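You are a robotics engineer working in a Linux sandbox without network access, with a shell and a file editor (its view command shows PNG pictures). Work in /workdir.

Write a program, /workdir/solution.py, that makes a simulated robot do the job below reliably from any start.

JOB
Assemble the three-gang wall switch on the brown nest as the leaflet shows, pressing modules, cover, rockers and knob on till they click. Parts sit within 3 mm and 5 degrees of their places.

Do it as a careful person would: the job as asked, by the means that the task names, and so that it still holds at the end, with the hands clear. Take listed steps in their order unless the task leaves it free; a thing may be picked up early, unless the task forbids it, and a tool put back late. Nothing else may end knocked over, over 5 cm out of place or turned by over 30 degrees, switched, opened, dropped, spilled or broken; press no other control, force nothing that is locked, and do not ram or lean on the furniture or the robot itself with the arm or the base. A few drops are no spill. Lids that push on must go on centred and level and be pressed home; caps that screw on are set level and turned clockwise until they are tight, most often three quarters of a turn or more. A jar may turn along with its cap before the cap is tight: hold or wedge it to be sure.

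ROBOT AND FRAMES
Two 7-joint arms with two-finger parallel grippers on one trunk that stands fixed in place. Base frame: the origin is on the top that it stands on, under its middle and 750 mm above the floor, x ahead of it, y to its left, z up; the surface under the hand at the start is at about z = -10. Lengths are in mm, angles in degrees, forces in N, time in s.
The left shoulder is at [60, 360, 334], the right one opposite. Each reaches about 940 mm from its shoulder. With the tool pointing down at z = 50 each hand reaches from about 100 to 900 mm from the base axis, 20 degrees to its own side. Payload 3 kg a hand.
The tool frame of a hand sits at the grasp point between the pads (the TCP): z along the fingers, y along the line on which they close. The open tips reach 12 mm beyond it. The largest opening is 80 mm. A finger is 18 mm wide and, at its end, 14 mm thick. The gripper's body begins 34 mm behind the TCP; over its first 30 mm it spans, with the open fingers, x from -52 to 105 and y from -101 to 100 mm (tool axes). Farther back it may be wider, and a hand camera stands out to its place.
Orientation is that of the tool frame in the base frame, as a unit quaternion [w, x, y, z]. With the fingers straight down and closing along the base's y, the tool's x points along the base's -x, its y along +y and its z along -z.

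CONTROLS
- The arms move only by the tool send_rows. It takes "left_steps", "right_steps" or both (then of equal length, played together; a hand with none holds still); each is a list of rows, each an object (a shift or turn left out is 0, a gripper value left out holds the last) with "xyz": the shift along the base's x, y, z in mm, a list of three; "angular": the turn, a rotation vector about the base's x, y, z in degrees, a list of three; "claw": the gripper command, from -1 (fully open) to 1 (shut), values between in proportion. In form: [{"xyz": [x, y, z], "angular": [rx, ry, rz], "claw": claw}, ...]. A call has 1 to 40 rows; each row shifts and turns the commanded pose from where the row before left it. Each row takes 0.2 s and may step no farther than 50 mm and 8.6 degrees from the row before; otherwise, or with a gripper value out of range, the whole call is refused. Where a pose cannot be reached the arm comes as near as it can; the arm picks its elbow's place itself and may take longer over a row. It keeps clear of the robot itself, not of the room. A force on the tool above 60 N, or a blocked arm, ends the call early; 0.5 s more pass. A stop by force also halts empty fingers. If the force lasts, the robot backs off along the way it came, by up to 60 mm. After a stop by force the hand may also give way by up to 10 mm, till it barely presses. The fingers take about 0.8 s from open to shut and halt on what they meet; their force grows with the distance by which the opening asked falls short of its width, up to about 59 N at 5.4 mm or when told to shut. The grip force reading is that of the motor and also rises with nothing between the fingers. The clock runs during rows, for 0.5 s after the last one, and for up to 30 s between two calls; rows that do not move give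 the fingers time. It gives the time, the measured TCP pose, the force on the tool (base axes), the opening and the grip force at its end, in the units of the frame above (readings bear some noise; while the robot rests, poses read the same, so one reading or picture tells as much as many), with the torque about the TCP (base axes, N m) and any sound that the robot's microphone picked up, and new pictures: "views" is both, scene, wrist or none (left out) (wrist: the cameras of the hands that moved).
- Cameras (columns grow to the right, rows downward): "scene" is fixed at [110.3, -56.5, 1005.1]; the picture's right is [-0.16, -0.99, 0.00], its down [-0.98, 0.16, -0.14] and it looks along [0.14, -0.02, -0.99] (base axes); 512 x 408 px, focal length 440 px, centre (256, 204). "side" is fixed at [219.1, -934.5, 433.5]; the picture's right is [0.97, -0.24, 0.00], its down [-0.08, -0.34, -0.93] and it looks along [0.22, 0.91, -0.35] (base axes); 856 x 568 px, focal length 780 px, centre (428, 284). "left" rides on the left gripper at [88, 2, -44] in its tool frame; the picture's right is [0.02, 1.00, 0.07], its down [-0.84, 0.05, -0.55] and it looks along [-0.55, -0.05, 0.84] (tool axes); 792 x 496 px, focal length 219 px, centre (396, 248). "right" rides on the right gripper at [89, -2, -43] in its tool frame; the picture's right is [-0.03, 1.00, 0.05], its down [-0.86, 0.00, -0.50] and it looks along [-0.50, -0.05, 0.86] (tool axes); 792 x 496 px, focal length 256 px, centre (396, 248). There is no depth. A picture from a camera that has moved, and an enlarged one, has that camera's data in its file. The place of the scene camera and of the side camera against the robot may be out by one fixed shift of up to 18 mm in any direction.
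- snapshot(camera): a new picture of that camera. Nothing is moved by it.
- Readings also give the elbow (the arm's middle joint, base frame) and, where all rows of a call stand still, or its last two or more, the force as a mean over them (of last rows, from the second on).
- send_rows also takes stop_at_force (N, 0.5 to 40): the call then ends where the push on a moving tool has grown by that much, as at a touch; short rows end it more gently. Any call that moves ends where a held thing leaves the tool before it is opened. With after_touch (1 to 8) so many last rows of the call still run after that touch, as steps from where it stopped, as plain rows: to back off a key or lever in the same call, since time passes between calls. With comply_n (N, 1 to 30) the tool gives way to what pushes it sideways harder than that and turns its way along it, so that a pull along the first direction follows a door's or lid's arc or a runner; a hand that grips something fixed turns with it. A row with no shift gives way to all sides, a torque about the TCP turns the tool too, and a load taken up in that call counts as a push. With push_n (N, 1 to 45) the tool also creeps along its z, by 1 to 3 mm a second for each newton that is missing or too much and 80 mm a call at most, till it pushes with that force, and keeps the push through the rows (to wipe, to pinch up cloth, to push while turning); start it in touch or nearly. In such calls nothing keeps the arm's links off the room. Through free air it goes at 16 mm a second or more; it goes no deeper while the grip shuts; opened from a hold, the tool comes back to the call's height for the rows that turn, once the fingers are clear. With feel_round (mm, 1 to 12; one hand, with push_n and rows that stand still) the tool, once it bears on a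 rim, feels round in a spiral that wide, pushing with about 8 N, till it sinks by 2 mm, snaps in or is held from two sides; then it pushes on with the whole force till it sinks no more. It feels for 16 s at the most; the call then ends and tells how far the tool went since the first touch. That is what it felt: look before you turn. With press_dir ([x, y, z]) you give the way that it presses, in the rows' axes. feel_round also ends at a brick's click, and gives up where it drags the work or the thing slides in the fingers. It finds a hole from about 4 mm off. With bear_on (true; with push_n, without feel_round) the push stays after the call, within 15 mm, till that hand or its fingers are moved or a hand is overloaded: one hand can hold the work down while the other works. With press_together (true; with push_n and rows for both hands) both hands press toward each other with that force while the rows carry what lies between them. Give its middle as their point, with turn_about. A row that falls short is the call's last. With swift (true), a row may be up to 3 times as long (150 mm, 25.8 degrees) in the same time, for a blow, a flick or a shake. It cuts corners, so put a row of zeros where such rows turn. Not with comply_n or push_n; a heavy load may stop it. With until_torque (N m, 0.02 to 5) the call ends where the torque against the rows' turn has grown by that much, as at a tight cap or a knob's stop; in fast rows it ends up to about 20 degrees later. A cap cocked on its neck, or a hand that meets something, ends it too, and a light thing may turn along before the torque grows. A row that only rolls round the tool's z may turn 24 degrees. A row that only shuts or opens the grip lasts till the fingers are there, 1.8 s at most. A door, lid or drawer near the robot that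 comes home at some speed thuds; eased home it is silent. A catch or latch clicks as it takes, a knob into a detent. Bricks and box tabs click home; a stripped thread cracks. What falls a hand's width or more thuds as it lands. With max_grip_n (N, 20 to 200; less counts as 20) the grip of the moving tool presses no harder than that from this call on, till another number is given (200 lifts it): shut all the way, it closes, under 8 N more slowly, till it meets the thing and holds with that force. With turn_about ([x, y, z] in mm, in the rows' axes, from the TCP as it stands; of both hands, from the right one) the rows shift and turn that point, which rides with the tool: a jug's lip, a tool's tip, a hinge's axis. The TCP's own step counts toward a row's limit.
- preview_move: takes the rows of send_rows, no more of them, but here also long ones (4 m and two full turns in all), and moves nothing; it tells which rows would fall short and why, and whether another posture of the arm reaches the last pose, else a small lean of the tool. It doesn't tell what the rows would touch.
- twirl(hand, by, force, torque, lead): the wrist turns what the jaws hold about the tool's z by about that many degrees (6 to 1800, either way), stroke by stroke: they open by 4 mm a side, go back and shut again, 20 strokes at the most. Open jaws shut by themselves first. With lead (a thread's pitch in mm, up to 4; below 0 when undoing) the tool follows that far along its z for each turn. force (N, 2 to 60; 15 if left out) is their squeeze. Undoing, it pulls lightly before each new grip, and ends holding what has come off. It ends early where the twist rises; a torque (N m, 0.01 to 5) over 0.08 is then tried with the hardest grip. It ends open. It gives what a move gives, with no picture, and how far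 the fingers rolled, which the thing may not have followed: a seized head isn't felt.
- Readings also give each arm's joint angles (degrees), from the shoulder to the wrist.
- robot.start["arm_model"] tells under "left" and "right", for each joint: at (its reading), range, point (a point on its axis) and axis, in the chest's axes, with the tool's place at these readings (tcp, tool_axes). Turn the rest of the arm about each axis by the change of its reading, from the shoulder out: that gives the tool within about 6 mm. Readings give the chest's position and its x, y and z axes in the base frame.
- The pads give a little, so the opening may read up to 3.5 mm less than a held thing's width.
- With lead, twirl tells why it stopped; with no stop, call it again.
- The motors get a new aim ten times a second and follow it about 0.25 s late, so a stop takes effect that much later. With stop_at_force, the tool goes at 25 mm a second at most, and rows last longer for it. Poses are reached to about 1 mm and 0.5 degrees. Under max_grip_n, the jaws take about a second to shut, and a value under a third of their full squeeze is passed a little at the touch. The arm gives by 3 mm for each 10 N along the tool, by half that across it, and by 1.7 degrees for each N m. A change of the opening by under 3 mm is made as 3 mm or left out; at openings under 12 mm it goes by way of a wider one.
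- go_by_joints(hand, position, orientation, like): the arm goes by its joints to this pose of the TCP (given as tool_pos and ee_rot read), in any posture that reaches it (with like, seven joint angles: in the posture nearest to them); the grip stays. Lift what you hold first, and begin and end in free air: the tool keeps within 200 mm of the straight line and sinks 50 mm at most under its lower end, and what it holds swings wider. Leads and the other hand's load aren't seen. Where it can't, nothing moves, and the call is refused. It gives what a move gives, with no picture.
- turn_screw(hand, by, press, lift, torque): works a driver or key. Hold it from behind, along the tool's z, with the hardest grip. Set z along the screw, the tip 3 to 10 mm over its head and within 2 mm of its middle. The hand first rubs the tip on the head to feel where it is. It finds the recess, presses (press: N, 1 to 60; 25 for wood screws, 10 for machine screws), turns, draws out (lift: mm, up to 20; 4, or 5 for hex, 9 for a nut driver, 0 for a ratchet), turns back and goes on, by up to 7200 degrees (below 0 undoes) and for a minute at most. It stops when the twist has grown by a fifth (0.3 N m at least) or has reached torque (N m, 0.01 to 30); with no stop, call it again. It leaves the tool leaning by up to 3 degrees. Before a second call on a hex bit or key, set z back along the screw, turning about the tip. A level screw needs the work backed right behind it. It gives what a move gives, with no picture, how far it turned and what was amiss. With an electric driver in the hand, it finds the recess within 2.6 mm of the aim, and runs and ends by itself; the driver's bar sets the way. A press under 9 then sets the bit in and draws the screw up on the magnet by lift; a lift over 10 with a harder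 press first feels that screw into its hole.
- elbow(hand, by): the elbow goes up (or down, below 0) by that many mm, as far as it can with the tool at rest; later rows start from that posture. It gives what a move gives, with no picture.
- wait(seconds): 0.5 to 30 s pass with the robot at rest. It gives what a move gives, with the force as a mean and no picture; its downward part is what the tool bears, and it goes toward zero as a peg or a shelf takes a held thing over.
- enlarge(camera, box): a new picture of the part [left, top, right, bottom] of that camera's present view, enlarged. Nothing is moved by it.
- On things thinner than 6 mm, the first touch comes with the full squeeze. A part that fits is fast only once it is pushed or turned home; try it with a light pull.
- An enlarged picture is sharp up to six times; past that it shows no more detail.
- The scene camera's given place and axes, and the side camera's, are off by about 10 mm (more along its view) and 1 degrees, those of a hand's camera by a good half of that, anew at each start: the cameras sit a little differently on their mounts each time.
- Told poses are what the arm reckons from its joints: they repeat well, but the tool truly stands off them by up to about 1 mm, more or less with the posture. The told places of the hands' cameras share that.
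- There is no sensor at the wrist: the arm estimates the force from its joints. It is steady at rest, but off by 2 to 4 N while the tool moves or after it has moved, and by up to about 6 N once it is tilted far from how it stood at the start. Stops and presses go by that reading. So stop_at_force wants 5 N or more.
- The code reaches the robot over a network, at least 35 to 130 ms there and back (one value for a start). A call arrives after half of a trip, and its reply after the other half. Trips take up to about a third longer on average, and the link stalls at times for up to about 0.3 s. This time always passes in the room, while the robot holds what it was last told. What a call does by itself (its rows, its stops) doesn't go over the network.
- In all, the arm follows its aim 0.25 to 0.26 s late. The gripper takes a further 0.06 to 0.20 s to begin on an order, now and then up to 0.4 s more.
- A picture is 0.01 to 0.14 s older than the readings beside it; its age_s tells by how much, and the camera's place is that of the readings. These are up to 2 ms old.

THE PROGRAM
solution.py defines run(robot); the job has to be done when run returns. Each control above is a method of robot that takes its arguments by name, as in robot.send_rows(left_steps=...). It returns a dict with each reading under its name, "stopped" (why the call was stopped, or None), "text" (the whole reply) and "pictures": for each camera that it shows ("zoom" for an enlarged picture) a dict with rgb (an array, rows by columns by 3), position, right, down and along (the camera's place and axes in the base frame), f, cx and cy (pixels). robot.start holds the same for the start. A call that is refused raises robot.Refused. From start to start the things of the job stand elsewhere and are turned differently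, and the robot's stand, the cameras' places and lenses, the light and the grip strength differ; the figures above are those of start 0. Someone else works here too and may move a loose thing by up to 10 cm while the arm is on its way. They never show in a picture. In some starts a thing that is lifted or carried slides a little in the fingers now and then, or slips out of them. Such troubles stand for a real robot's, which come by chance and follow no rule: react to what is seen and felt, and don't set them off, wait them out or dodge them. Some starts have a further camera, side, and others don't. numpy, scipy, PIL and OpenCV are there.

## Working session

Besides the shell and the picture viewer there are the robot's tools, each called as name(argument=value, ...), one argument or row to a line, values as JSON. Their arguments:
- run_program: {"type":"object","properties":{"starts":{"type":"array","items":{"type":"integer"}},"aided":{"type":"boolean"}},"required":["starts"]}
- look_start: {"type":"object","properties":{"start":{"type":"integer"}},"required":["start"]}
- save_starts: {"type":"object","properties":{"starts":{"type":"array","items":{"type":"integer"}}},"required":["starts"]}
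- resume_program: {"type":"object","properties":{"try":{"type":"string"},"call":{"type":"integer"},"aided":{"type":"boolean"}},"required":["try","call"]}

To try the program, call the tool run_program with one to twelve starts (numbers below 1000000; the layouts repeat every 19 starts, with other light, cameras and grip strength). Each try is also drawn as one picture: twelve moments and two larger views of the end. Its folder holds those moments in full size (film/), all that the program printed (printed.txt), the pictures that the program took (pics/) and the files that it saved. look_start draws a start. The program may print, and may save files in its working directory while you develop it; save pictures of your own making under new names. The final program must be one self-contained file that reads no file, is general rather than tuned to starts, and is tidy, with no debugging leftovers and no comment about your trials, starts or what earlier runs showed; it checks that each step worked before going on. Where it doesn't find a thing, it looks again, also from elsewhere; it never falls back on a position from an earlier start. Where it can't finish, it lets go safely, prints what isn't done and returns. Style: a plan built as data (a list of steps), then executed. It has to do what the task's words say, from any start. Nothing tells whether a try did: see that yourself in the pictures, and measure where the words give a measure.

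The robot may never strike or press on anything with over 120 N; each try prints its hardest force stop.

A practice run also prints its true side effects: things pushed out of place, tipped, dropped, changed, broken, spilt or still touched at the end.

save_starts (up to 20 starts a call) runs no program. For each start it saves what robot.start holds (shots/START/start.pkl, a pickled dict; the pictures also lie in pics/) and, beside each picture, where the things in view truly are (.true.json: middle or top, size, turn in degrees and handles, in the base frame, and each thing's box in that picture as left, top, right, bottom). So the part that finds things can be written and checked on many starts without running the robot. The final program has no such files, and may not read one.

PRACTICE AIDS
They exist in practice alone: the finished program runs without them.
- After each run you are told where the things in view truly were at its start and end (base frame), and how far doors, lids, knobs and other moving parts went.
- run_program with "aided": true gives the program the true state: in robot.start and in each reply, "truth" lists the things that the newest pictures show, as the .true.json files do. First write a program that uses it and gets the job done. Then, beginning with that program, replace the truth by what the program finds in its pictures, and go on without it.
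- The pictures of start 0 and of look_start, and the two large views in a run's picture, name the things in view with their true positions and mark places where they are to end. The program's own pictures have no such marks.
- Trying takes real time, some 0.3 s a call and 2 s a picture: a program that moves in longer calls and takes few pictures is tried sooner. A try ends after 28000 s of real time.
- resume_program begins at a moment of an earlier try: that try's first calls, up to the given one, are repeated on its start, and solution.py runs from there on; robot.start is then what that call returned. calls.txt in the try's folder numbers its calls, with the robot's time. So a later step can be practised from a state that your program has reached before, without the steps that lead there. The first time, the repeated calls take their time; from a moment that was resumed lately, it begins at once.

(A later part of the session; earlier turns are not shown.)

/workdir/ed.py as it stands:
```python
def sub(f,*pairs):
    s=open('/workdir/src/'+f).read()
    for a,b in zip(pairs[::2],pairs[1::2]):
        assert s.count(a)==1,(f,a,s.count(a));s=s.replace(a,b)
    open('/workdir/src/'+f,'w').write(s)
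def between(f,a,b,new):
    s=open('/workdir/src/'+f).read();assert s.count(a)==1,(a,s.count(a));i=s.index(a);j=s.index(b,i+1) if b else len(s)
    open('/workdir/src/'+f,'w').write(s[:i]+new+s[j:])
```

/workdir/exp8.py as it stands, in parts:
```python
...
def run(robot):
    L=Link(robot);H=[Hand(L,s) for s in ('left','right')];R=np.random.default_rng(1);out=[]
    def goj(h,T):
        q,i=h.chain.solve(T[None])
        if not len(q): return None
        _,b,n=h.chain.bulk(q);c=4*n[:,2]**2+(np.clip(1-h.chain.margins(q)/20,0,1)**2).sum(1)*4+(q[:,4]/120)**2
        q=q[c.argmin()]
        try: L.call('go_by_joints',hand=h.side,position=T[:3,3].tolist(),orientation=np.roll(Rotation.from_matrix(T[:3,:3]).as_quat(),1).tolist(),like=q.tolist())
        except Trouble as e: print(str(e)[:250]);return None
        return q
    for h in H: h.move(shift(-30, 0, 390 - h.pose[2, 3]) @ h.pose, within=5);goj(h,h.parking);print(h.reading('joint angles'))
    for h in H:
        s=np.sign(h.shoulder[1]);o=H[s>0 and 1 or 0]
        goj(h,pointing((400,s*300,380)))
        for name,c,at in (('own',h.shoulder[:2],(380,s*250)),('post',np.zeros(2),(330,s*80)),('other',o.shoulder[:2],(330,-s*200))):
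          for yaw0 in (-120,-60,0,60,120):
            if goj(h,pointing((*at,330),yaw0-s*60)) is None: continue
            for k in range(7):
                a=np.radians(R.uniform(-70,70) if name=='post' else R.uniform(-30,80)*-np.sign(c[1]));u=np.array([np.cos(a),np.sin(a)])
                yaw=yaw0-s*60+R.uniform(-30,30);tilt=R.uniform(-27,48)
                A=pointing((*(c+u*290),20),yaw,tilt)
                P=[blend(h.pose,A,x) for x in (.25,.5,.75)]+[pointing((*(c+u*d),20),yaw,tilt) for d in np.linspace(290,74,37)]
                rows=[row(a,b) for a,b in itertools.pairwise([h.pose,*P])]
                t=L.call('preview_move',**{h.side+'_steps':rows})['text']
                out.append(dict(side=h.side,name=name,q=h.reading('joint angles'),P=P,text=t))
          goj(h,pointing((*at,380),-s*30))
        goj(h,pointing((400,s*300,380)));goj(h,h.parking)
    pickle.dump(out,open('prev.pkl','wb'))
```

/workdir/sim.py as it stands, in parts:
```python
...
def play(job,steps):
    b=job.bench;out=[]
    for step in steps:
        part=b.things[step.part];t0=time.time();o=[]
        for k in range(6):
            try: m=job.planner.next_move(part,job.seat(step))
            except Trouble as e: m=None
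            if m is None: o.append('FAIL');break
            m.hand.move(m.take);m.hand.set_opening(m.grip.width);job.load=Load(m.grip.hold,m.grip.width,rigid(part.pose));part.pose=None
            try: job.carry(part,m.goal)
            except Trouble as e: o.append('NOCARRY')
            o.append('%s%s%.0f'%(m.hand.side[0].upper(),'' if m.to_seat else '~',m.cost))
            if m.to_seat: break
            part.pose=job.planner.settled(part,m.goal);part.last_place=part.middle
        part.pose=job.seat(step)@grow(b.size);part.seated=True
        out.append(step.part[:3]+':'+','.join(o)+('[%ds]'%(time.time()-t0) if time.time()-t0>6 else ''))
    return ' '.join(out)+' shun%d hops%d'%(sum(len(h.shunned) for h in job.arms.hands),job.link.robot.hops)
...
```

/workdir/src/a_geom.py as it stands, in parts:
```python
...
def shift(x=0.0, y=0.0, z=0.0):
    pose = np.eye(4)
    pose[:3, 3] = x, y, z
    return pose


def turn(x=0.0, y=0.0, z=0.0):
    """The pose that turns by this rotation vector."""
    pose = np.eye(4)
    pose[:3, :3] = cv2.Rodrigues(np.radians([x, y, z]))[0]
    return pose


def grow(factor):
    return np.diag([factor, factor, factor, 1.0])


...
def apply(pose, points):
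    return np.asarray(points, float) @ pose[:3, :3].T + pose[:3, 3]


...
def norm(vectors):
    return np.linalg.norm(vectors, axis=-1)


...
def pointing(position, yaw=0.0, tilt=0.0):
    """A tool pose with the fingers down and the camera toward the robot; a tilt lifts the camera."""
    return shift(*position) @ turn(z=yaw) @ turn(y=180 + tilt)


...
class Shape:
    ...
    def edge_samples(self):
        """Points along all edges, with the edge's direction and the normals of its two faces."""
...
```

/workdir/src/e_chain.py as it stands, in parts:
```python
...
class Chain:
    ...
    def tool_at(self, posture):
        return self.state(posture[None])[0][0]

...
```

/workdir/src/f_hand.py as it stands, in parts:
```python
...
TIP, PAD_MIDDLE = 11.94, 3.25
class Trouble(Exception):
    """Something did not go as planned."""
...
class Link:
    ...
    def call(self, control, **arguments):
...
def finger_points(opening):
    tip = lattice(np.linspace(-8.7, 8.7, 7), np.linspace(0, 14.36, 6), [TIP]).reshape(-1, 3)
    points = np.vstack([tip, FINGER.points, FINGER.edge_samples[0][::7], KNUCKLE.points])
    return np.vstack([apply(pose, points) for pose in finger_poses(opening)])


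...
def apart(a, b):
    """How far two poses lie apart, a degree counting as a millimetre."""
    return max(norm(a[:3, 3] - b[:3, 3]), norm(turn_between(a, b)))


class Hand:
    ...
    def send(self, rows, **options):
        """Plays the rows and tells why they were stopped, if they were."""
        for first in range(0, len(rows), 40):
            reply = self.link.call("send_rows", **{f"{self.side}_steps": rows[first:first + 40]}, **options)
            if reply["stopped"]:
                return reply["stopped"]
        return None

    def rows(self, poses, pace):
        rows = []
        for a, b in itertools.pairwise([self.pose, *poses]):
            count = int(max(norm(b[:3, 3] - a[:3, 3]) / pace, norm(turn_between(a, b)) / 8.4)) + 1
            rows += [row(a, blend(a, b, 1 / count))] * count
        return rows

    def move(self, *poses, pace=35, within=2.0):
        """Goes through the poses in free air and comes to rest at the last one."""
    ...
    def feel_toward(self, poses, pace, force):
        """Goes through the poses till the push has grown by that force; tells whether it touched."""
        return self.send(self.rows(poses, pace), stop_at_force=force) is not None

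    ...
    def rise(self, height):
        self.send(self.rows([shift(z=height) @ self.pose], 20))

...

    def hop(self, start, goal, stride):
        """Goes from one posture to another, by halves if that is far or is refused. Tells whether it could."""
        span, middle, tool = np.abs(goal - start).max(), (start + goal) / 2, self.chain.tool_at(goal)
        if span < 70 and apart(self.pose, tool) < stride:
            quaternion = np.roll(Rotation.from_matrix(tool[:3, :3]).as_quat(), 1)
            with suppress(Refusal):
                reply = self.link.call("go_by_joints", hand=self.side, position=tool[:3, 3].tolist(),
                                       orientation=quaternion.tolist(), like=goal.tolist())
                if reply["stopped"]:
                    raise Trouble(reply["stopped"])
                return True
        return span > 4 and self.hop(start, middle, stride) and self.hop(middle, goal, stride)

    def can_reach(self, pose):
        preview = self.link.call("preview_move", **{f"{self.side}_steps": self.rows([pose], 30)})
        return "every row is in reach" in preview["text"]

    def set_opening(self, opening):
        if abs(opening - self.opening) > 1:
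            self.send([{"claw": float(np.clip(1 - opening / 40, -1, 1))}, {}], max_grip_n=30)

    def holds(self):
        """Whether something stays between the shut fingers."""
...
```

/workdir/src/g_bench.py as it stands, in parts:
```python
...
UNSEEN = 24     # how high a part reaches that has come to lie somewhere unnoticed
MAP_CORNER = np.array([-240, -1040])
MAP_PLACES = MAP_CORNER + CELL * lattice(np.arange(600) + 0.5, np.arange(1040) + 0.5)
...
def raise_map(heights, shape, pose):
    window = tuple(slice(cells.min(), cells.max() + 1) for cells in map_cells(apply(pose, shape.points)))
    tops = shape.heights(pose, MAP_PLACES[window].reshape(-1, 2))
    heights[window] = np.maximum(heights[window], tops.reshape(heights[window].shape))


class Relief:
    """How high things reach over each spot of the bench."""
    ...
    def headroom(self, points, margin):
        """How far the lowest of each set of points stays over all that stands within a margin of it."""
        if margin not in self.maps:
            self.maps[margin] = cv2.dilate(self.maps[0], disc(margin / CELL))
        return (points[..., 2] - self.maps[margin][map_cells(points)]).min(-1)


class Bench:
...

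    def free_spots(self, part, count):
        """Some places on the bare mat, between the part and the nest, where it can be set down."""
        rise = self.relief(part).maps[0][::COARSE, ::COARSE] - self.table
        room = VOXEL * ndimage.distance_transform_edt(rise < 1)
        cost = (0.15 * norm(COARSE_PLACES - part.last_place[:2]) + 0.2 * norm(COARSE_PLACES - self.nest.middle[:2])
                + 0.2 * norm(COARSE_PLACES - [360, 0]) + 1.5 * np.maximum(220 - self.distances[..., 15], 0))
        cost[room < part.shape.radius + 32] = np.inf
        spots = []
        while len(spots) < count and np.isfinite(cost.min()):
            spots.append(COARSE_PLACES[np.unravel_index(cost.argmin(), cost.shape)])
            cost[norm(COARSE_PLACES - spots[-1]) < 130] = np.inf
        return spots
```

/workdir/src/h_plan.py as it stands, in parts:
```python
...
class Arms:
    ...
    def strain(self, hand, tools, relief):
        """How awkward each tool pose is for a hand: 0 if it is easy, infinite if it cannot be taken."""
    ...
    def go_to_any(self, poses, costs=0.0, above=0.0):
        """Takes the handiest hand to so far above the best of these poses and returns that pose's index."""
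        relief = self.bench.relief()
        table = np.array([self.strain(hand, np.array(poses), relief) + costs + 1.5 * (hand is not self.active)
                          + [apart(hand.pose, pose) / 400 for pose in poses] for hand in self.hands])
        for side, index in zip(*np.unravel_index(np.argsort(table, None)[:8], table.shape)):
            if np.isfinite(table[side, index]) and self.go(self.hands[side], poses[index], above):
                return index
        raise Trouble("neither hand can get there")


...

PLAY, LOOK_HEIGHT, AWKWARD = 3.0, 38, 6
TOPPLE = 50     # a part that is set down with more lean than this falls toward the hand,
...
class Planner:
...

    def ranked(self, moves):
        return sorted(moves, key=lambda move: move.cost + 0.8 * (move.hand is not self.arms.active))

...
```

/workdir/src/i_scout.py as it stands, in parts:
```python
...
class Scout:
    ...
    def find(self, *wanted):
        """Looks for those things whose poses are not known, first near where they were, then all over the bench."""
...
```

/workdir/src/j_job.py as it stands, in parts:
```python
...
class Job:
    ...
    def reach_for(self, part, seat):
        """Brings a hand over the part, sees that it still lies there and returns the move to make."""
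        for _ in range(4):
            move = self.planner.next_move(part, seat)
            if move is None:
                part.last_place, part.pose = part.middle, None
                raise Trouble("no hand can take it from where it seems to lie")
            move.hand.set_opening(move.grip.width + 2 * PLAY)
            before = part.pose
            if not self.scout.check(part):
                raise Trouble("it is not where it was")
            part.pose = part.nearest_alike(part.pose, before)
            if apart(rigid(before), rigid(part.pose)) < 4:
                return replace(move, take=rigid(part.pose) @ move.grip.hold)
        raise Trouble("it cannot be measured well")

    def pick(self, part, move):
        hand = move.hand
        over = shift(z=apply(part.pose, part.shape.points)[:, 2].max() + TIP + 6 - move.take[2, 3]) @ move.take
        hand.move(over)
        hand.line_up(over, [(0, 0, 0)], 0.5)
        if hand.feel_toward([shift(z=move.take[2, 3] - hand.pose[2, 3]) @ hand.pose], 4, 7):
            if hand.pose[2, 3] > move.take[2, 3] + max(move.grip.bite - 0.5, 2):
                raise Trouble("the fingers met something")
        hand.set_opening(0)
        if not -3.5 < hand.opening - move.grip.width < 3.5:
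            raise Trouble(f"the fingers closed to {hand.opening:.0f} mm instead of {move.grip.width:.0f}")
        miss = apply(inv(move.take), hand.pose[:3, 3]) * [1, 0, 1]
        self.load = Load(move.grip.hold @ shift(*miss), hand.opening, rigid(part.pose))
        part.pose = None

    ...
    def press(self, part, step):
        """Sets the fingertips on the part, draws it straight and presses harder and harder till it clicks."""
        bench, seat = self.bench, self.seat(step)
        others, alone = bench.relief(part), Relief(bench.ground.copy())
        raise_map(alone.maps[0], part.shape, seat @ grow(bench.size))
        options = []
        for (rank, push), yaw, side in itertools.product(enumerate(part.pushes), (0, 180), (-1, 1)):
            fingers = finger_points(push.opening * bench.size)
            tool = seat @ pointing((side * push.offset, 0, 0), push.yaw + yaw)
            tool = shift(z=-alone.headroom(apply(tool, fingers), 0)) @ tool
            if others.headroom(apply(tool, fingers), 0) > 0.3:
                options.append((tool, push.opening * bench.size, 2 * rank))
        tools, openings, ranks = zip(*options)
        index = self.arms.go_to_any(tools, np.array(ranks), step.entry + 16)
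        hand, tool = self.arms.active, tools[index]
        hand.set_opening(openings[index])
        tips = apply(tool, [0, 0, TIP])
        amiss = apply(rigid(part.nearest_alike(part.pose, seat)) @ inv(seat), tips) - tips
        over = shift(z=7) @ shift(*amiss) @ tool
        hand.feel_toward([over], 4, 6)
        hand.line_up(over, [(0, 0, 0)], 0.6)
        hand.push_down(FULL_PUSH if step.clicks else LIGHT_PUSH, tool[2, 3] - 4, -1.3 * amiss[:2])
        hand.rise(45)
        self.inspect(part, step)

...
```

run_program(
  starts=[11],
  aided=true,
)

```text
start 11: the program ran to its end; ended at 30 s after 152 calls; force stops 0; side effects: none; picture: runs/037_start11/film.png
truly, at the start (base frame, mm): grid frame middle [231.0, 128.0, 8.0], turned -88.0 degrees; light switch module middle [348.0, -168.0, 4.0], turned -149.0 degrees; dimmer module middle [192.0, 41.0, 4.0], turned -65.0 degrees; heater switch module middle [345.0, -238.0, 4.0], turned -163.0 degrees; cover frame middle [366.0, 255.0, -1.0], turned -101.0 degrees; white rocker middle [183.0, -370.0, -2.0], turned -64.0 degrees; red rocker middle [202.0, -101.0, -2.0], turned -30.0 degrees; dimmer knob middle [161.0, -174.0, 0.0], turned -42.0 degrees; switch leaflet middle [575.0, -65.0, 120.0], turned -68.0 degrees; switch bench bin middle [510.0, 385.0, 23.0], turned -124.0 degrees; boxed wall switch middle [625.0, -351.0, 95.0], turned -85.0 degrees; boxed wall switch middle [627.0, -351.0, 55.0], turned -88.0 degrees; boxed wall switch middle [629.0, -351.0, 14.0], turned -91.0 degrees; switch bench bin middle [523.0, 605.0, 23.0], turned -112.0 degrees
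truly, at the end (base frame, mm): grid frame middle [231.0, 128.0, 8.0], turned -88.0 degrees; light switch module middle [348.0, -168.0, 4.0], turned -149.0 degrees; dimmer module middle [192.0, 41.0, 4.0], turned -65.0 degrees; heater switch module middle [345.0, -238.0, 4.0], turned -163.0 degrees; cover frame middle [366.0, 255.0, -1.0], turned -101.0 degrees; white rocker middle [183.0, -370.0, -2.0], turned -64.0 degrees; red rocker middle [202.0, -101.0, -2.0], turned -30.0 degrees; dimmer knob middle [161.0, -174.0, 0.0], turned -42.0 degrees; boxed wall switch middle [625.0, -351.0, 95.0], turned -85.0 degrees; boxed wall switch middle [627.0, -351.0, 55.0], turned -88.0 degrees; switch leaflet middle [575.0, -65.0, 120.0], turned -68.0 degrees; boxed wall switch middle [629.0, -351.0, 14.0], turned -91.0 degrees
```

```bash
cd /workdir && cat runs/037_start11/o.txt
```

```text
left -20 8 400a 400a 400a|400b 400b|400a 400a|400a 400a
left -20 90 400a 400a 400a|400b 400b|400a 400a|400a 400a
left 0 8 400a 400a 400a|400b 400b|400b 400b|400a 400a
left 0 90 400a 400a 400a|400b 400b|400b 400b|400a 400a
left 45 8 212c 172c 124c|156c 132c|399c 399c|204c 180c
left 45 90 204c 132d 115c|164d 132d|399c 399c|204c 164c
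left 90 8 400c 400c 400c|400c 400c|400c 400c|400c 400c
left 90 90 400c 400e 400f|340c 400g|400c 400c|340c 400f
right -20 8 204h 164c 115c|148c 156e|204h 172c|204h 172c
right -20 90 244f 164c 108f|276c 188c|244f 180f|244f 172g
right 0 8 204h 164c 124c|148c 156e|204h 172c|196c 172e
right 0 90 252f 172c 108f|276c 188c|252c 188c|252f 188c
right 45 8 212c 172c 132c|399c 399c|204h 180c|204c 180e
right 45 90 252f 164f 115c|399c 399c|252f 180f|252f 180f
right 90 8 400c 400c 400d|400c 400c|400i 400c|400c 400c
right 90 90 400c 400c 400d|400c 400c|400i 400c|400c 400c
{'the arm is stretched': 'a', 'joint 7 at its end (1 is at the shoulder)': 'b', "the arm would meet the robot's body": 'c', 'the arm would meet the other arm': 'd', 'joint 4, 7 at its end (1 is at the shoulder)': 'e', 'joint 4 at its end (1 is at the shoulder)': 'f', 'joint 2, 4 at its end (1 is at the shoulder)': 'g', 'joint 4, 6 at its end (1 is at the shoulder)': 'h', 'joint 2, 7 at its end (1 is at the shoulder)': 'i'}
```

```bash
cd /workdir && cat > e1.py <<'E'
from ed import *
between('f_hand.py',"    def hop(self","    def can_reach(",'''    def hop(self, start, goal, stride):
        """Goes from one posture to another and tells whether it could.

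        A hop that is far or is refused is made by halves, and at last by rows.
        """
        span, middle, tool = np.abs(goal - start).max(), (start + goal) / 2, self.chain.tool_at(goal)
        if span < 70 and apart(self.pose, tool) < stride:
            quaternion = np.roll(Rotation.from_matrix(tool[:3, :3]).as_quat(), 1)
            with suppress(Refusal):
                reply = self.link.call("go_by_joints", hand=self.side, position=tool[:3, 3].tolist(),
                                       orientation=quaternion.tolist(), like=goal.tolist())
                if reply["stopped"]:
                    raise Trouble(reply["stopped"])
                return True
        if span > 12:
            return self.hop(start, middle, stride) and self.hop(middle, goal, stride)
        if not self.can_reach(tool):
            return False
        self.move(tool, pace=15, within=np.inf)
        return True

''')
sub('h_plan.py','''    def ranked(self''','''    def drags(self, part):
        """Tool poses at which shut fingers bear on the part, the shift that drags it from each, and their costs."""
        bench, fingers, relief = self.bench, finger_points(0), self.bench.relief(part)
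        alone, edges = bench.relief_of(part.shape, part.pose), apply(part.pose, part.shape.edge_samples[0])
        tools, pulls, costs = [], [], []
        for yaw in range(0, 360, 15):
            way = turn(z=yaw)[:3, 0]
            if relief.headroom(edges + np.linspace(0.1, 1, 10)[:, None, None] * DRAG * way, 0).min() < -2.5:
                continue
            for share, tilt in itertools.product((0, 0.4, 0.7), (0, 24, 40, 48, 55)):
                spot = part.middle + share * way * ((edges - part.middle) @ way).max()
                tool = pointing(spot, yaw, tilt) @ shift(0.1 * tilt, 0, -TIP)
                tool = shift(z=-alone.headroom(apply(tool, fingers), 0)) @ tool
                if relief.headroom(apply(tool, fingers), 3) > 2:
                    tools.append(tool)
                    pulls.append(shift(*(DRAG * way)))
                    costs.append(share + tilt / 60 + norm((spot + DRAG * way)[:2] - HANDY) / DRAG)
        return tools, pulls, np.array(costs)

    def ranked(self''',"PLAY, LOOK_HEIGHT, AWKWARD = 3.0, 38, 6","PLAY, LOOK_HEIGHT, AWKWARD, DRAG = 3.0, 38, 6, 55",
"self.strain(hand, np.array(poses), relief)","self.strain(hand, np.reshape(poses, (-1, 4, 4)), relief)")
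sub('g_bench.py','''    def free_spots(''','''    def relief_of(self, shape, pose):
        heights = np.full_like(self.ground, self.table)
        raise_map(heights, shape, pose)
        return Relief(heights)

    def free_spots(''',"COARSE_PLACES - [360, 0]","COARSE_PLACES - HANDY","MAP_CORNER = np","HANDY = (360, 0)    # where both hands work at ease\nMAP_CORNER = np")
sub('j_job.py','''        others, alone = bench.relief(part), Relief(bench.ground.copy())
        raise_map(alone.maps[0], part.shape, seat @ grow(bench.size))
''','''        others, alone = bench.relief(part), bench.relief_of(part.shape, seat @ grow(bench.size))
''','''            if move is None:
                part.last_place, part.pose = part.middle, None
                raise Trouble("no hand can take it from where it seems to lie")
''','''            if move is None:
                self.dislodge(part)
                raise Trouble("no hand could grip it where it lay")
''','''    def pick(self''','''    def dislodge(self, part):
        """Looks again for a part that cannot be gripped and, if it truly lies so, drags it off with the fingertips."""
        before, part.pose = part.pose, None
        self.scout.find(part)
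        if part.pose is None or norm(part.middle - apply(before, part.shape.middle)) > 6:
            return
        tools, pulls, costs = self.planner.drags(part)
        index = self.arms.go_to_any(tools, costs, 15)
        hand = self.arms.active
        hand.set_opening(0)
        part.last_place, part.pose = apply(pulls[index], part.middle), None
        hand.feel_toward([shift(z=-4) @ tools[index]], 1.5, 6)
        hand.send([{}] * 5 + hand.rows([pulls[index] @ hand.pose], 3), push_n=7, press_dir=[0, 0, -1])
        hand.rise(30)

    def pick(self''')
E
python3 e1.py; sh mk.sh; python3 - <<'E'
s=open('/workdir/sim.py').read().replace("            if m is None: o.append('FAIL');break\n","""            if m is None:
                tools,pulls,costs=job.planner.drags(part)
                try: i=job.arms.go_to_any(tools,costs,15)
                except Trouble: o.append('FAIL%d'%len(tools));break
                o.append('drag%s%.0f'%(job.arms.active.side[0],np.degrees(np.arcsin(tools[i][2,0]))));part.pose=pulls[i]@part.pose;continue
""").replace("for k in range(6):","for k in range(7):");open('/workdir/sim.py','w').write(s)
E
OMP_NUM_THREADS=1 python3 sim.py 14 11; grep -n "last_place" src/*.py | cut -c1-150
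```

```text
14 gri:L2 dim:R~23,R~8,R2[11s] hea:dragr55,L~17,L~15,L~15,L~15,L~15,L~15[39s] lig:L~25,L~10,L4[10s] cov:L2 red:R~13,R~13,R~13,R~13,R~13,R~13,R~13[35s] whi:R~7,R3 kno:FAIL259 shun1 hops191
11 gri:R1 dim:R4 hea:R4 lig:L~7,R3 cov:R2 red:R2 whi:R~29,R~25,L~24,L~24,L~24,L~24,L~24[6s] kno:L0 shun0 hops132
src/b_shapes.py:142:    last_place: np.ndarray = None
src/g_bench.py:110:        cost = (0.15 * norm(COARSE_PLACES - part.last_place[:2]) + 0.2 * norm(COARSE_PLACES - self.nest.middle[:2])
src/i_scout.py:160:        places += [perch] if thing.last_place is not None and perch[2] > ray[-1, 2] + 3 else []
src/i_scout.py:166:        if best[0] < CERTAIN and thing.last_place is not None:
src/i_scout.py:202:                    thing.last_place = thing.middle
src/i_scout.py:212:        lookouts = [([thing], thing.last_place, distance, yaws + spin)
src/i_scout.py:213:                    for thing in wanted if thing.last_place is not None
src/i_scout.py:230:        thing.last_place = thing.middle
src/j_job.py:173:        part.last_place, part.pose = apply(pulls[index], part.middle), None
src/j_job.py:270:        part.last_place, self.load = part.middle, None
src/j_job.py:323:                part.last_place, self.load = hand.pose[:3, 3], None
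```

View /workdir/shots/14/pics/000_scene.png

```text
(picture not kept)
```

```bash
cd /workdir && wc src/*.py && ls && cat src/a_geom.py src/b_shapes.py
```

```text
   207    908   7542 src/a_geom.py
   196   1200   9054 src/b_shapes.py
   200   1263  10516 src/c_fit.py
   106    721   5758 src/d_colour.py
    98    622   5109 src/e_chain.py
   232   1112  10634 src/f_hand.py
   119    659   6115 src/g_bench.py
   290   1798  15750 src/h_plan.py
   254   1742  14862 src/i_scout.py
   342   1770  16639 src/j_job.py
  2044  11795 101979 total
debug.txt
dev.py
devlib.py
dl.sh
e1.py
ed.py
exp1.py
exp2.py
exp3.py
exp4.py
exp5.py
exp6.py
exp7.py
exp8.py
exp9_tail.py
lv.py
mk.sh
mkx.sh
mont.py
off.py
pics
pm.py
runs
shots
showlog.py
sim.py
sim2.py
solution.py
src
src_v1
start0
t1.py
t2.py
t3.py
t_col.py
t_finger.py
t_finger2.py
t_parts.py
t_parts2.py
t_parts3.py
t_parts4.py
t_static.py
v
x_common.py
x_hand.py
z_debug.py
"""Assembles the three-gang wall switch on its nest, as the leaflet shows.

Lengths are in mm, angles in degrees, forces in N. A pose is a 4 x 4 matrix.
"""
import itertools
from contextlib import suppress
from dataclasses import dataclass, replace
from functools import cache, cached_property

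import cv2
import numpy as np
from scipy import ndimage
from scipy.spatial import ConvexHull
from scipy.spatial.transform import Rotation

# ----------------------------------------------------------------------------------------------
# Poses and solids
# ----------------------------------------------------------------------------------------------


def shift(x=0.0, y=0.0, z=0.0):
    pose = np.eye(4)
    pose[:3, 3] = x, y, z
    return pose


def turn(x=0.0, y=0.0, z=0.0):
    """The pose that turns by this rotation vector."""
    pose = np.eye(4)
    pose[:3, :3] = cv2.Rodrigues(np.radians([x, y, z]))[0]
    return pose


def grow(factor):
    return np.diag([factor, factor, factor, 1.0])


def frame(origin, axes):
    pose = shift(*origin)
    pose[:3, :3] = Rotation.from_matrix(np.transpose(axes)).as_matrix()
    return pose


inv = np.linalg.inv


def apply(pose, points):
    return np.asarray(points, float) @ pose[:3, :3].T + pose[:3, 3]


def apply_each(poses, points):
    return points @ poses[:, :3, :3].transpose(0, 2, 1) + poses[:, None, :3, 3]


def norm(vectors):
    return np.linalg.norm(vectors, axis=-1)


def turn_between(a, b):
    """The rotation vector, in base axes, that turns pose a into pose b."""
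    return Rotation.from_matrix(b[:3, :3] @ a[:3, :3].T).as_rotvec(degrees=True)


def blend(a, b, share):
    pose = turn(*(share * turn_between(a, b))) @ a
    pose[:3, 3] = a[:3, 3] + share * (b[:3, 3] - a[:3, 3])
    return pose


def nudge(pose, by):
    """The pose shifted by by[:3], turned in place by by[3:6] and grown by by[6] percent."""
    moved = turn(*by[3:6]) @ pose @ grow(1 + by[6] / 100)
    moved[:3, 3] = pose[:3, 3] + by[:3]
    return moved


def heading(vector):
    return np.degrees(np.arctan2(vector[1], vector[0]))


def size_of(pose):
    return norm(pose[:3, 0])


def rigid(pose):
    return pose @ grow(1 / size_of(pose))


def pointing(position, yaw=0.0, tilt=0.0):
    """A tool pose with the fingers down and the camera toward the robot; a tilt lifts the camera."""
    return shift(*position) @ turn(z=yaw) @ turn(y=180 + tilt)


def lattice(*axes):
    return np.stack(np.meshgrid(*axes, indexing="ij"), -1)


def disc(radius):
    return cv2.getStructuringElement(cv2.MORPH_ELLIPSE, (2 * round(radius) + 1,) * 2)


class Convex:
    """The convex hull of some points, with its face planes and its edges."""

    def __init__(self, points, colour=None):
        self.points, self.colour = np.array(points, float), colour
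        hull = ConvexHull(self.points)
        self.planes = np.unique(hull.equations.round(5), axis=0)
        self.edges = []
        for face, neighbours in enumerate(hull.neighbors):
            for corner, other in enumerate(neighbours):
                normals = hull.equations[[face, other], :3]
                if face < other and normals[0] @ normals[1] < 0.998:
                    self.edges.append((np.delete(hull.simplices[face], corner), normals))

    def span(self, origin, rays, swell=0.0):
        """Where rays from one origin enter and leave, in units of their length."""
        rate = self.planes[:, :3] @ rays.T
        rate[np.abs(rate) < 1e-9] = 1e-9
        at = -(self.planes[:, :3] @ origin + self.planes[:, 3] - swell)[:, None] / rate
        return np.where(rate < 0, at, 0).max(0), np.where(rate > 0, at, np.inf).min(0)

    def distance(self, points):
        """A lower bound of the points' distance; negative inside."""
        return (points @ self.planes[:, :3].T + self.planes[:, 3]).max(-1)


class Shape:
    """A union of convex solids, less some convex holes."""

    def __init__(self, solids, holes=(), spacing=1.5):
        self.solids, self.holes, self.spacing = list(solids), list(holes), spacing
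        self.points = np.vstack([solid.points for solid in self.solids])
        self.low, self.high = self.points.min(0), self.points.max(0)
        self.middle = (self.low + self.high) / 2
        self.radius = norm(self.points - self.middle).max()

    def moved(self, pose):
        def each(bodies):
            return [Convex(apply(pose, body.points), body.colour) for body in bodies]
        return Shape(each(self.solids), each(self.holes), self.spacing)

    def cast(self, origin, rays):
        """For each ray, where it first meets the shape (inf if never) and which solid that is."""
        gaps = [hole.span(origin, rays, 0.01) for hole in self.holes]
        hits = []
        for solid in self.solids:
            enter, leave = solid.span(origin, rays)
            for begin, end in gaps * 2:
                enter = np.where((begin <= enter) & (enter < end), end, enter)
            hits.append(np.where(enter < leave, enter, np.inf))
        return np.min(hits, 0), np.argmin(hits, 0)

    def heights(self, pose, places):
        """How high the shape at this pose reaches over some places; -inf beside it."""
        above = np.append(pose[:2, 3], 1e5)
        rays = np.column_stack([places, np.zeros(len(places))]) - above
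        return 1e5 * (1 - self.cast(apply(inv(pose), above), rays @ inv(pose)[:3, :3].T)[0])

    def resting(self, attitude, place, level):
        """The pose with this attitude that has its middle over a place and its lowest point at a level."""
        pose = shift(*(place[:2] - apply(attitude, self.middle)[:2])) @ attitude
        return shift(z=level - apply(pose, self.points)[:, 2].min()) @ pose

    @cached_property
    def edge_samples(self):
        """Points along all edges, with the edge's direction and the normals of its two faces."""
        points, tangents, normals = [], [], []
        for body in self.solids + self.holes:
            for ends, pair in body.edges:
                a, b = body.points[ends]
                length = norm(b - a)
                count = int(length / self.spacing + 0.6)
                for share in (np.arange(count) + 0.5) / max(count, 1):
                    points.append(a + share * (b - a))
                    tangents.append((b - a) / length)
                    normals.append(pair)
        points = np.array(points)
        real = np.ones(len(points), bool)
        for hole in self.holes:
            real &= hole.distance(points) > -0.02
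        return points[real], np.array(tangents)[real], np.array(normals)[real]


def outline(width, length, z, radius=0.0, at=(0, 0), steps=4):
    """The corners of a level rectangle, rounded if a radius is given."""
    points = []
    for sx, sy in itertools.product((-1, 1), repeat=2):
        for angle in np.linspace(0, np.pi / 2, steps + 1) if radius else [0]:
            points.append([at[0] + sx * (width / 2 - radius + radius * np.cos(angle)),
                           at[1] + sy * (length / 2 - radius + radius * np.sin(angle)), z])
    return points


def circle(diameter, z, at=(0, 0), steps=16):
    angles = np.arange(steps) * 2 * np.pi / steps
    return [[at[0] + diameter / 2 * np.cos(a), at[1] + diameter / 2 * np.sin(a), z] for a in angles]


def block(width, length, low, high, radius=0.0, at=(0, 0)):
    return outline(width, length, low, radius, at) + outline(width, length, high, radius, at)


def rod(diameter, low, high, at=(0, 0), steps=16):
    return circle(diameter, low, at, steps) + circle(diameter, high, at, steps)


# ----------------------------------------------------------------------------------------------
# What the things look like, at their nominal size
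# Seen from the nest's label, x points to the right, y away and z up.
# ----------------------------------------------------------------------------------------------

BAR_TOP, GRID_TOP, SLOT_PITCH, STAND_TOP, WINDOW = 33.4, 38.2, 22.9, 12.0, 48.85
LEAFLET_FACE = shift(z=5) @ turn(x=60)


def finger_shape():
    """The finger on the tool's +y side, at an opening of zero."""
    def layer(half_width, inner, outer):
        corner = [(half_width - 4.12 * (1 - np.cos(a)), 11.94 - 4.12 * (1 - np.sin(a)))
                  for a in np.linspace(0, np.pi / 2, 5)]
        return [[side * x, y, z] for x, z in corner + [(half_width, -5.53)]
                for side in (-1, 1) for y in (inner, outer)]
    shank = [[side * x, y, z] for side in (-1, 1) for x, y, z in
             ((9.03, 7.99, -6), (9.03, 15.6, -6), (10.37, 18.24, -24), (10.37, 26.11, -24))]
    vee = ((-2.28, -0.03), (2.28, -0.03), (0, 1.51))
    grooves = [Convex([[u, y, z] for u, y in vee for z in (-5.53, 11.94)]),
               Convex([[x, y, 3.3 + u] for u, y in vee for x in (-8.71, 8.71)])]
    return Shape([Convex(layer(8.71, -0.03, 9.46), "black"), Convex(layer(8.77, 9.46, 14.36), "white"),
                  Convex(shank, "white")], grooves, 1.0)


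def nest_shape():
    solids = [Convex(block(139.2, 99.6, 1, 7) + block(137.2, 97.6, 0, 8), "steel"),
              Convex(block(44.4, 1, 13.9, 26.2, at=(0, -37.25)), "white")]
    solids += [Convex(block(74.9, 13.55, 8, BAR_TOP, at=(0, y)), "brown") for y in (-30.87, 30.87)]
    return Shape(solids, spacing=2.5)


def stand_shape():
    rails = [Convex(block(8, 60, 3, STAND_TOP, at=(x, 0)), "brown") for x in (-37, 37)]
    return Shape([*rails, Convex(block(114, 62, 0, 3), "steel")], spacing=2.5)


def leaflet_shape():
    return Shape([Convex(block(420, 300, -3, 0, at=(0, 150)), "white")], spacing=10).moved(LEAFLET_FACE)


def grid_shape():
    slots = [Convex(block(21.5, 43.3, 0, 4.8, at=(k * SLOT_PITCH, 0))) for k in (-1, 0, 1)]
    bores = [Convex(rod(5.6, 0, 4.8, (0, y), 12)) for y in (-30.87, 30.87)]
    return Shape([Convex(block(79.9, 79.9, 0, 4.8, 3.1), "grey")], slots + bores, 2.5)


def module_solids(colour):
    return [Convex(outline(17.6, 38.45, -18.2) + block(21.2, 42.8, -13.2, 0), colour),
            Convex(block(22.35, 47.8, 0, 1.7), colour)]


def switch_shape(colour):
    head = Convex(block(18.9, 39.95, 1.7, 7.35) + outline(17, 37.8, 8.75), colour)
    marks = [Convex(block(8, 8, 8.2, 8.8, at=(0, y)), "orange") for y in (-10, 10)]
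    return Shape(module_solids(colour) + [head] + marks)


def dimmer_shape():
    return Shape(module_solids("blue") + [Convex(block(22.3, 47.8, 1.7, 9.3), "white"),
                                          Convex(rod(6, 9.3, 17.6) + circle(3.6, 19.8), "steel")])


def rocker_shape(colour):
    halves = [Convex([[x, side * y, z] for x in (-11.25, 11.25)
                      for y, z in ((-4, 0.3), (-4, 6.8), (0, 0), (23.9, 0), (23.9, 8.85))], colour)
              for side in (-1, 1)]
    return Shape(halves + [Convex(block(9.7, 2.5, 6.8, 7.35), "amber")], [Convex(block(19.5, 40.6, 0, 5))])


def knob_shape():
    rings = [(21.1, 0)] + [(18.1 + 3 * np.cos(a), 12.5 + 1.5 * np.sin(a)) for a in np.linspace(0, np.pi / 2, 5)]
    body = Convex([point for diameter, z in rings for point in circle(diameter, z, steps=24)], "white")
    return Shape([body, Convex(rod(15.1, 13, 14.05, steps=24), "tan")], [Convex(rod(6.4, 0, 9))])


def cover_shape():
    body = Convex(block(86, 86, 0, 9.35, 4.3) + outline(82.7, 82.7, 11, 4), "tan")
    return Shape([body], [Convex(block(69.15, WINDOW, 3.9, 11)), Convex(block(80.6, 80.6, 0, 3.9, 3))], 2.5)


def box(*spans):
    return Convex(lattice(*spans).reshape(-1, 3))


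def skin(spans, spacing=16):
    """Points all over the faces of a box."""
    points = lattice(*(np.linspace(low, high, int((high - low) / spacing) + 2) for low, high in spans))
    outer = np.ones(points.shape[:3], bool)
    outer[1:-1, 1:-1, 1:-1] = False
    return points[outer]


FINGER = finger_shape()
KNUCKLE = Shape([box((-11, 11), (2, 27), (-37, -24))])
PALM_BOXES = (((-20, 20), (-101, 101), (-45, -34)), ((-30, 30), (-102, 102), (-100, -45)),
              ((-52, -26), (-13, 13), (-92, -48)))
PALM = Shape([box(*spans) for spans in PALM_BOXES])
CAMERA_BOXES = (((72, 104), (-20, 20), (-58, -43)), ((72, 116), (-20, 20), (-87, -56)),
                ((35, 66), (-7, 7), (-110, -79)))
HAND_POINTS = np.vstack([*map(skin, PALM_BOXES + CAMERA_BOXES), *(circle(96, z) for z in range(-260, -99, 32))])
EASEL = Shape([Convex(outline(424, 196, 0, at=(0, 96)) + outline(424, 8, 5, at=(0, 3))
                      + outline(424, 10, 266, at=(0, 154)))])
ARM_PLATE = Shape([Convex(block(258, 196, -25, 0, at=(-31, 0)), "grey")])
ARM_BASE = Shape([Convex(rod(130, -25, 400)),
                  Convex(circle(146, 0) + outline(60, 185, 0, at=(-125, 0)) + circle(130, 140)
                         + outline(60, 120, 100, at=(-125, 0)))])
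POST = Shape([Convex(rod(104, -25, 12)), Convex(rod(56, 0, 500))])


@dataclass(frozen=True)
class Pinch:
    """Two faces by which a part can be held. The fingertips should reach `bite` below its point."""
    point: tuple
    axis: tuple
    width: float
    bite: float
    cost: float = 0.0


@dataclass(frozen=True)
class Push:
    """A way to press on a seated part: the fingers' yaw from the part's y, opening and sideways offset."""
    yaw: float
    opening: float
    offset: float = 0.0


@dataclass(eq=False)
class Thing:
    name: str
    shape: Shape
    badge: tuple = ()       # the colours by which it is spotted
    rests: tuple = ((0, 0),)    # the turns about its x and y with which it can lie
    pinches: tuple = ()
    pushes: tuple = ()
    drop: float = 0.0       # how far over its seat it may be let go
    folds: int = 2          # its symmetry about z; 1 if it has to keep facing the robot
    leans: tuple = ()       # steep leans from which it still falls upright when it is set down
    levels: tuple = (0,)    # how far over the table it may be laid out
    pose: np.ndarray = None     # None while it is not known where it lies
    last_place: np.ndarray = None
    seated: bool = False

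    @property
    def middle(self):
        return apply(self.pose, self.shape.middle)

    def alike(self, pose):
        return [pose @ turn(z=360 * k / self.folds) for k in range(self.folds)]

    def nearest_alike(self, pose, other):
        """Of the poses that look the same as the given one, the nearest to another."""
        spin = heading(inv(pose)[:3, :3] @ other[:3, 0])
        return pose @ turn(z=spin if self.folds > 2 else round(spin / 180) * 180)


def make_things():
    x, y, z = np.eye(3)
    faces = ((0, 0), (0, 87), (0, 180), (87, 0))

    def module(name, shape, badge, top, width, rests, pushes):
        pinches = (Pinch((0, 0, 4), y, 47.7, 11), Pinch((0, 0, 6), x, width, 3.5, 1),
                   *(Pinch((0, side * 13, (top - 18.2) / 2), z, top + 18.2, 9, 2) for side in (-1, 1)))
        return Thing(name, shape, badge, rests, pinches, pushes, drop=11.5)

    def rocker(colour):
        pinches = (Pinch((0, 0, 4.4), y, 47.8, 3.4), Pinch((0, 0, 4.4), x, 22.5, 3.4, 1))
        return Thing(f"{colour} rocker", rocker_shape(colour), (colour,), faces, pinches,
                     (Push(0, 14), Push(90, 0)), drop=6, leans=(28, 40))

    on_switch = (Push(0, 10), Push(90, 0), Push(90, 0, 4.5))
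    grid_pinches = (Pinch((0, 0, 2.4), x, 24.25, 8),
                    *(Pinch((0, side * 30.8, 2.4), y, 18.1, 8, 3) for side in (-1, 1)))
    cover_pinches = (*(Pinch((along, side * 33.7, 8), y, 18.6, 2, abs(along) / 7)
                       for side in (-1, 1) for along in (0, -20, 20)),
                     *(Pinch((side * 38.8, 0, 8), x, 8.4, 2, 0.5) for side in (-1, 1)))
    knob_pinches = tuple(Pinch((0, 0, 7), turn(z=yaw)[:3, 1], 21.05, 5.5) for yaw in range(0, 180, 30))
    things = (
        Thing("nest", nest_shape(), ("steel", "brown"), folds=1),
        Thing("cover frame", cover_shape(), ("tan",), faces[::2], cover_pinches,
              (Push(0, 54), Push(90, 72)), drop=11, leans=(68, 74)),
        Thing("grid frame", grid_shape(), ("grey", "steel"), faces[:1], grid_pinches,
              (Push(0, 52, 14),), drop=0.5, folds=1, levels=(0, STAND_TOP)),
        module("dimmer module", dimmer_shape(), ("blue", "white"), 9.3, 22.3, faces + ((0, 135),),
               (Push(0, 15), Push(90, 11))),
        module("heater module", switch_shape("orange"), ("orange",), 8.75, 18.9, faces, on_switch),
        module("light module", switch_shape("black"), ("black", "grey"), 8.75, 18.9, faces, on_switch),
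        rocker("red"),
        Thing("knob", knob_shape(), ("tan", "white"), faces[:3], knob_pinches,
              (Push(0, 0), Push(90, 0)), drop=3, folds=12, leans=(28, 40)),
        rocker("white"),
    )
    return {thing.name: thing for thing in things}
```

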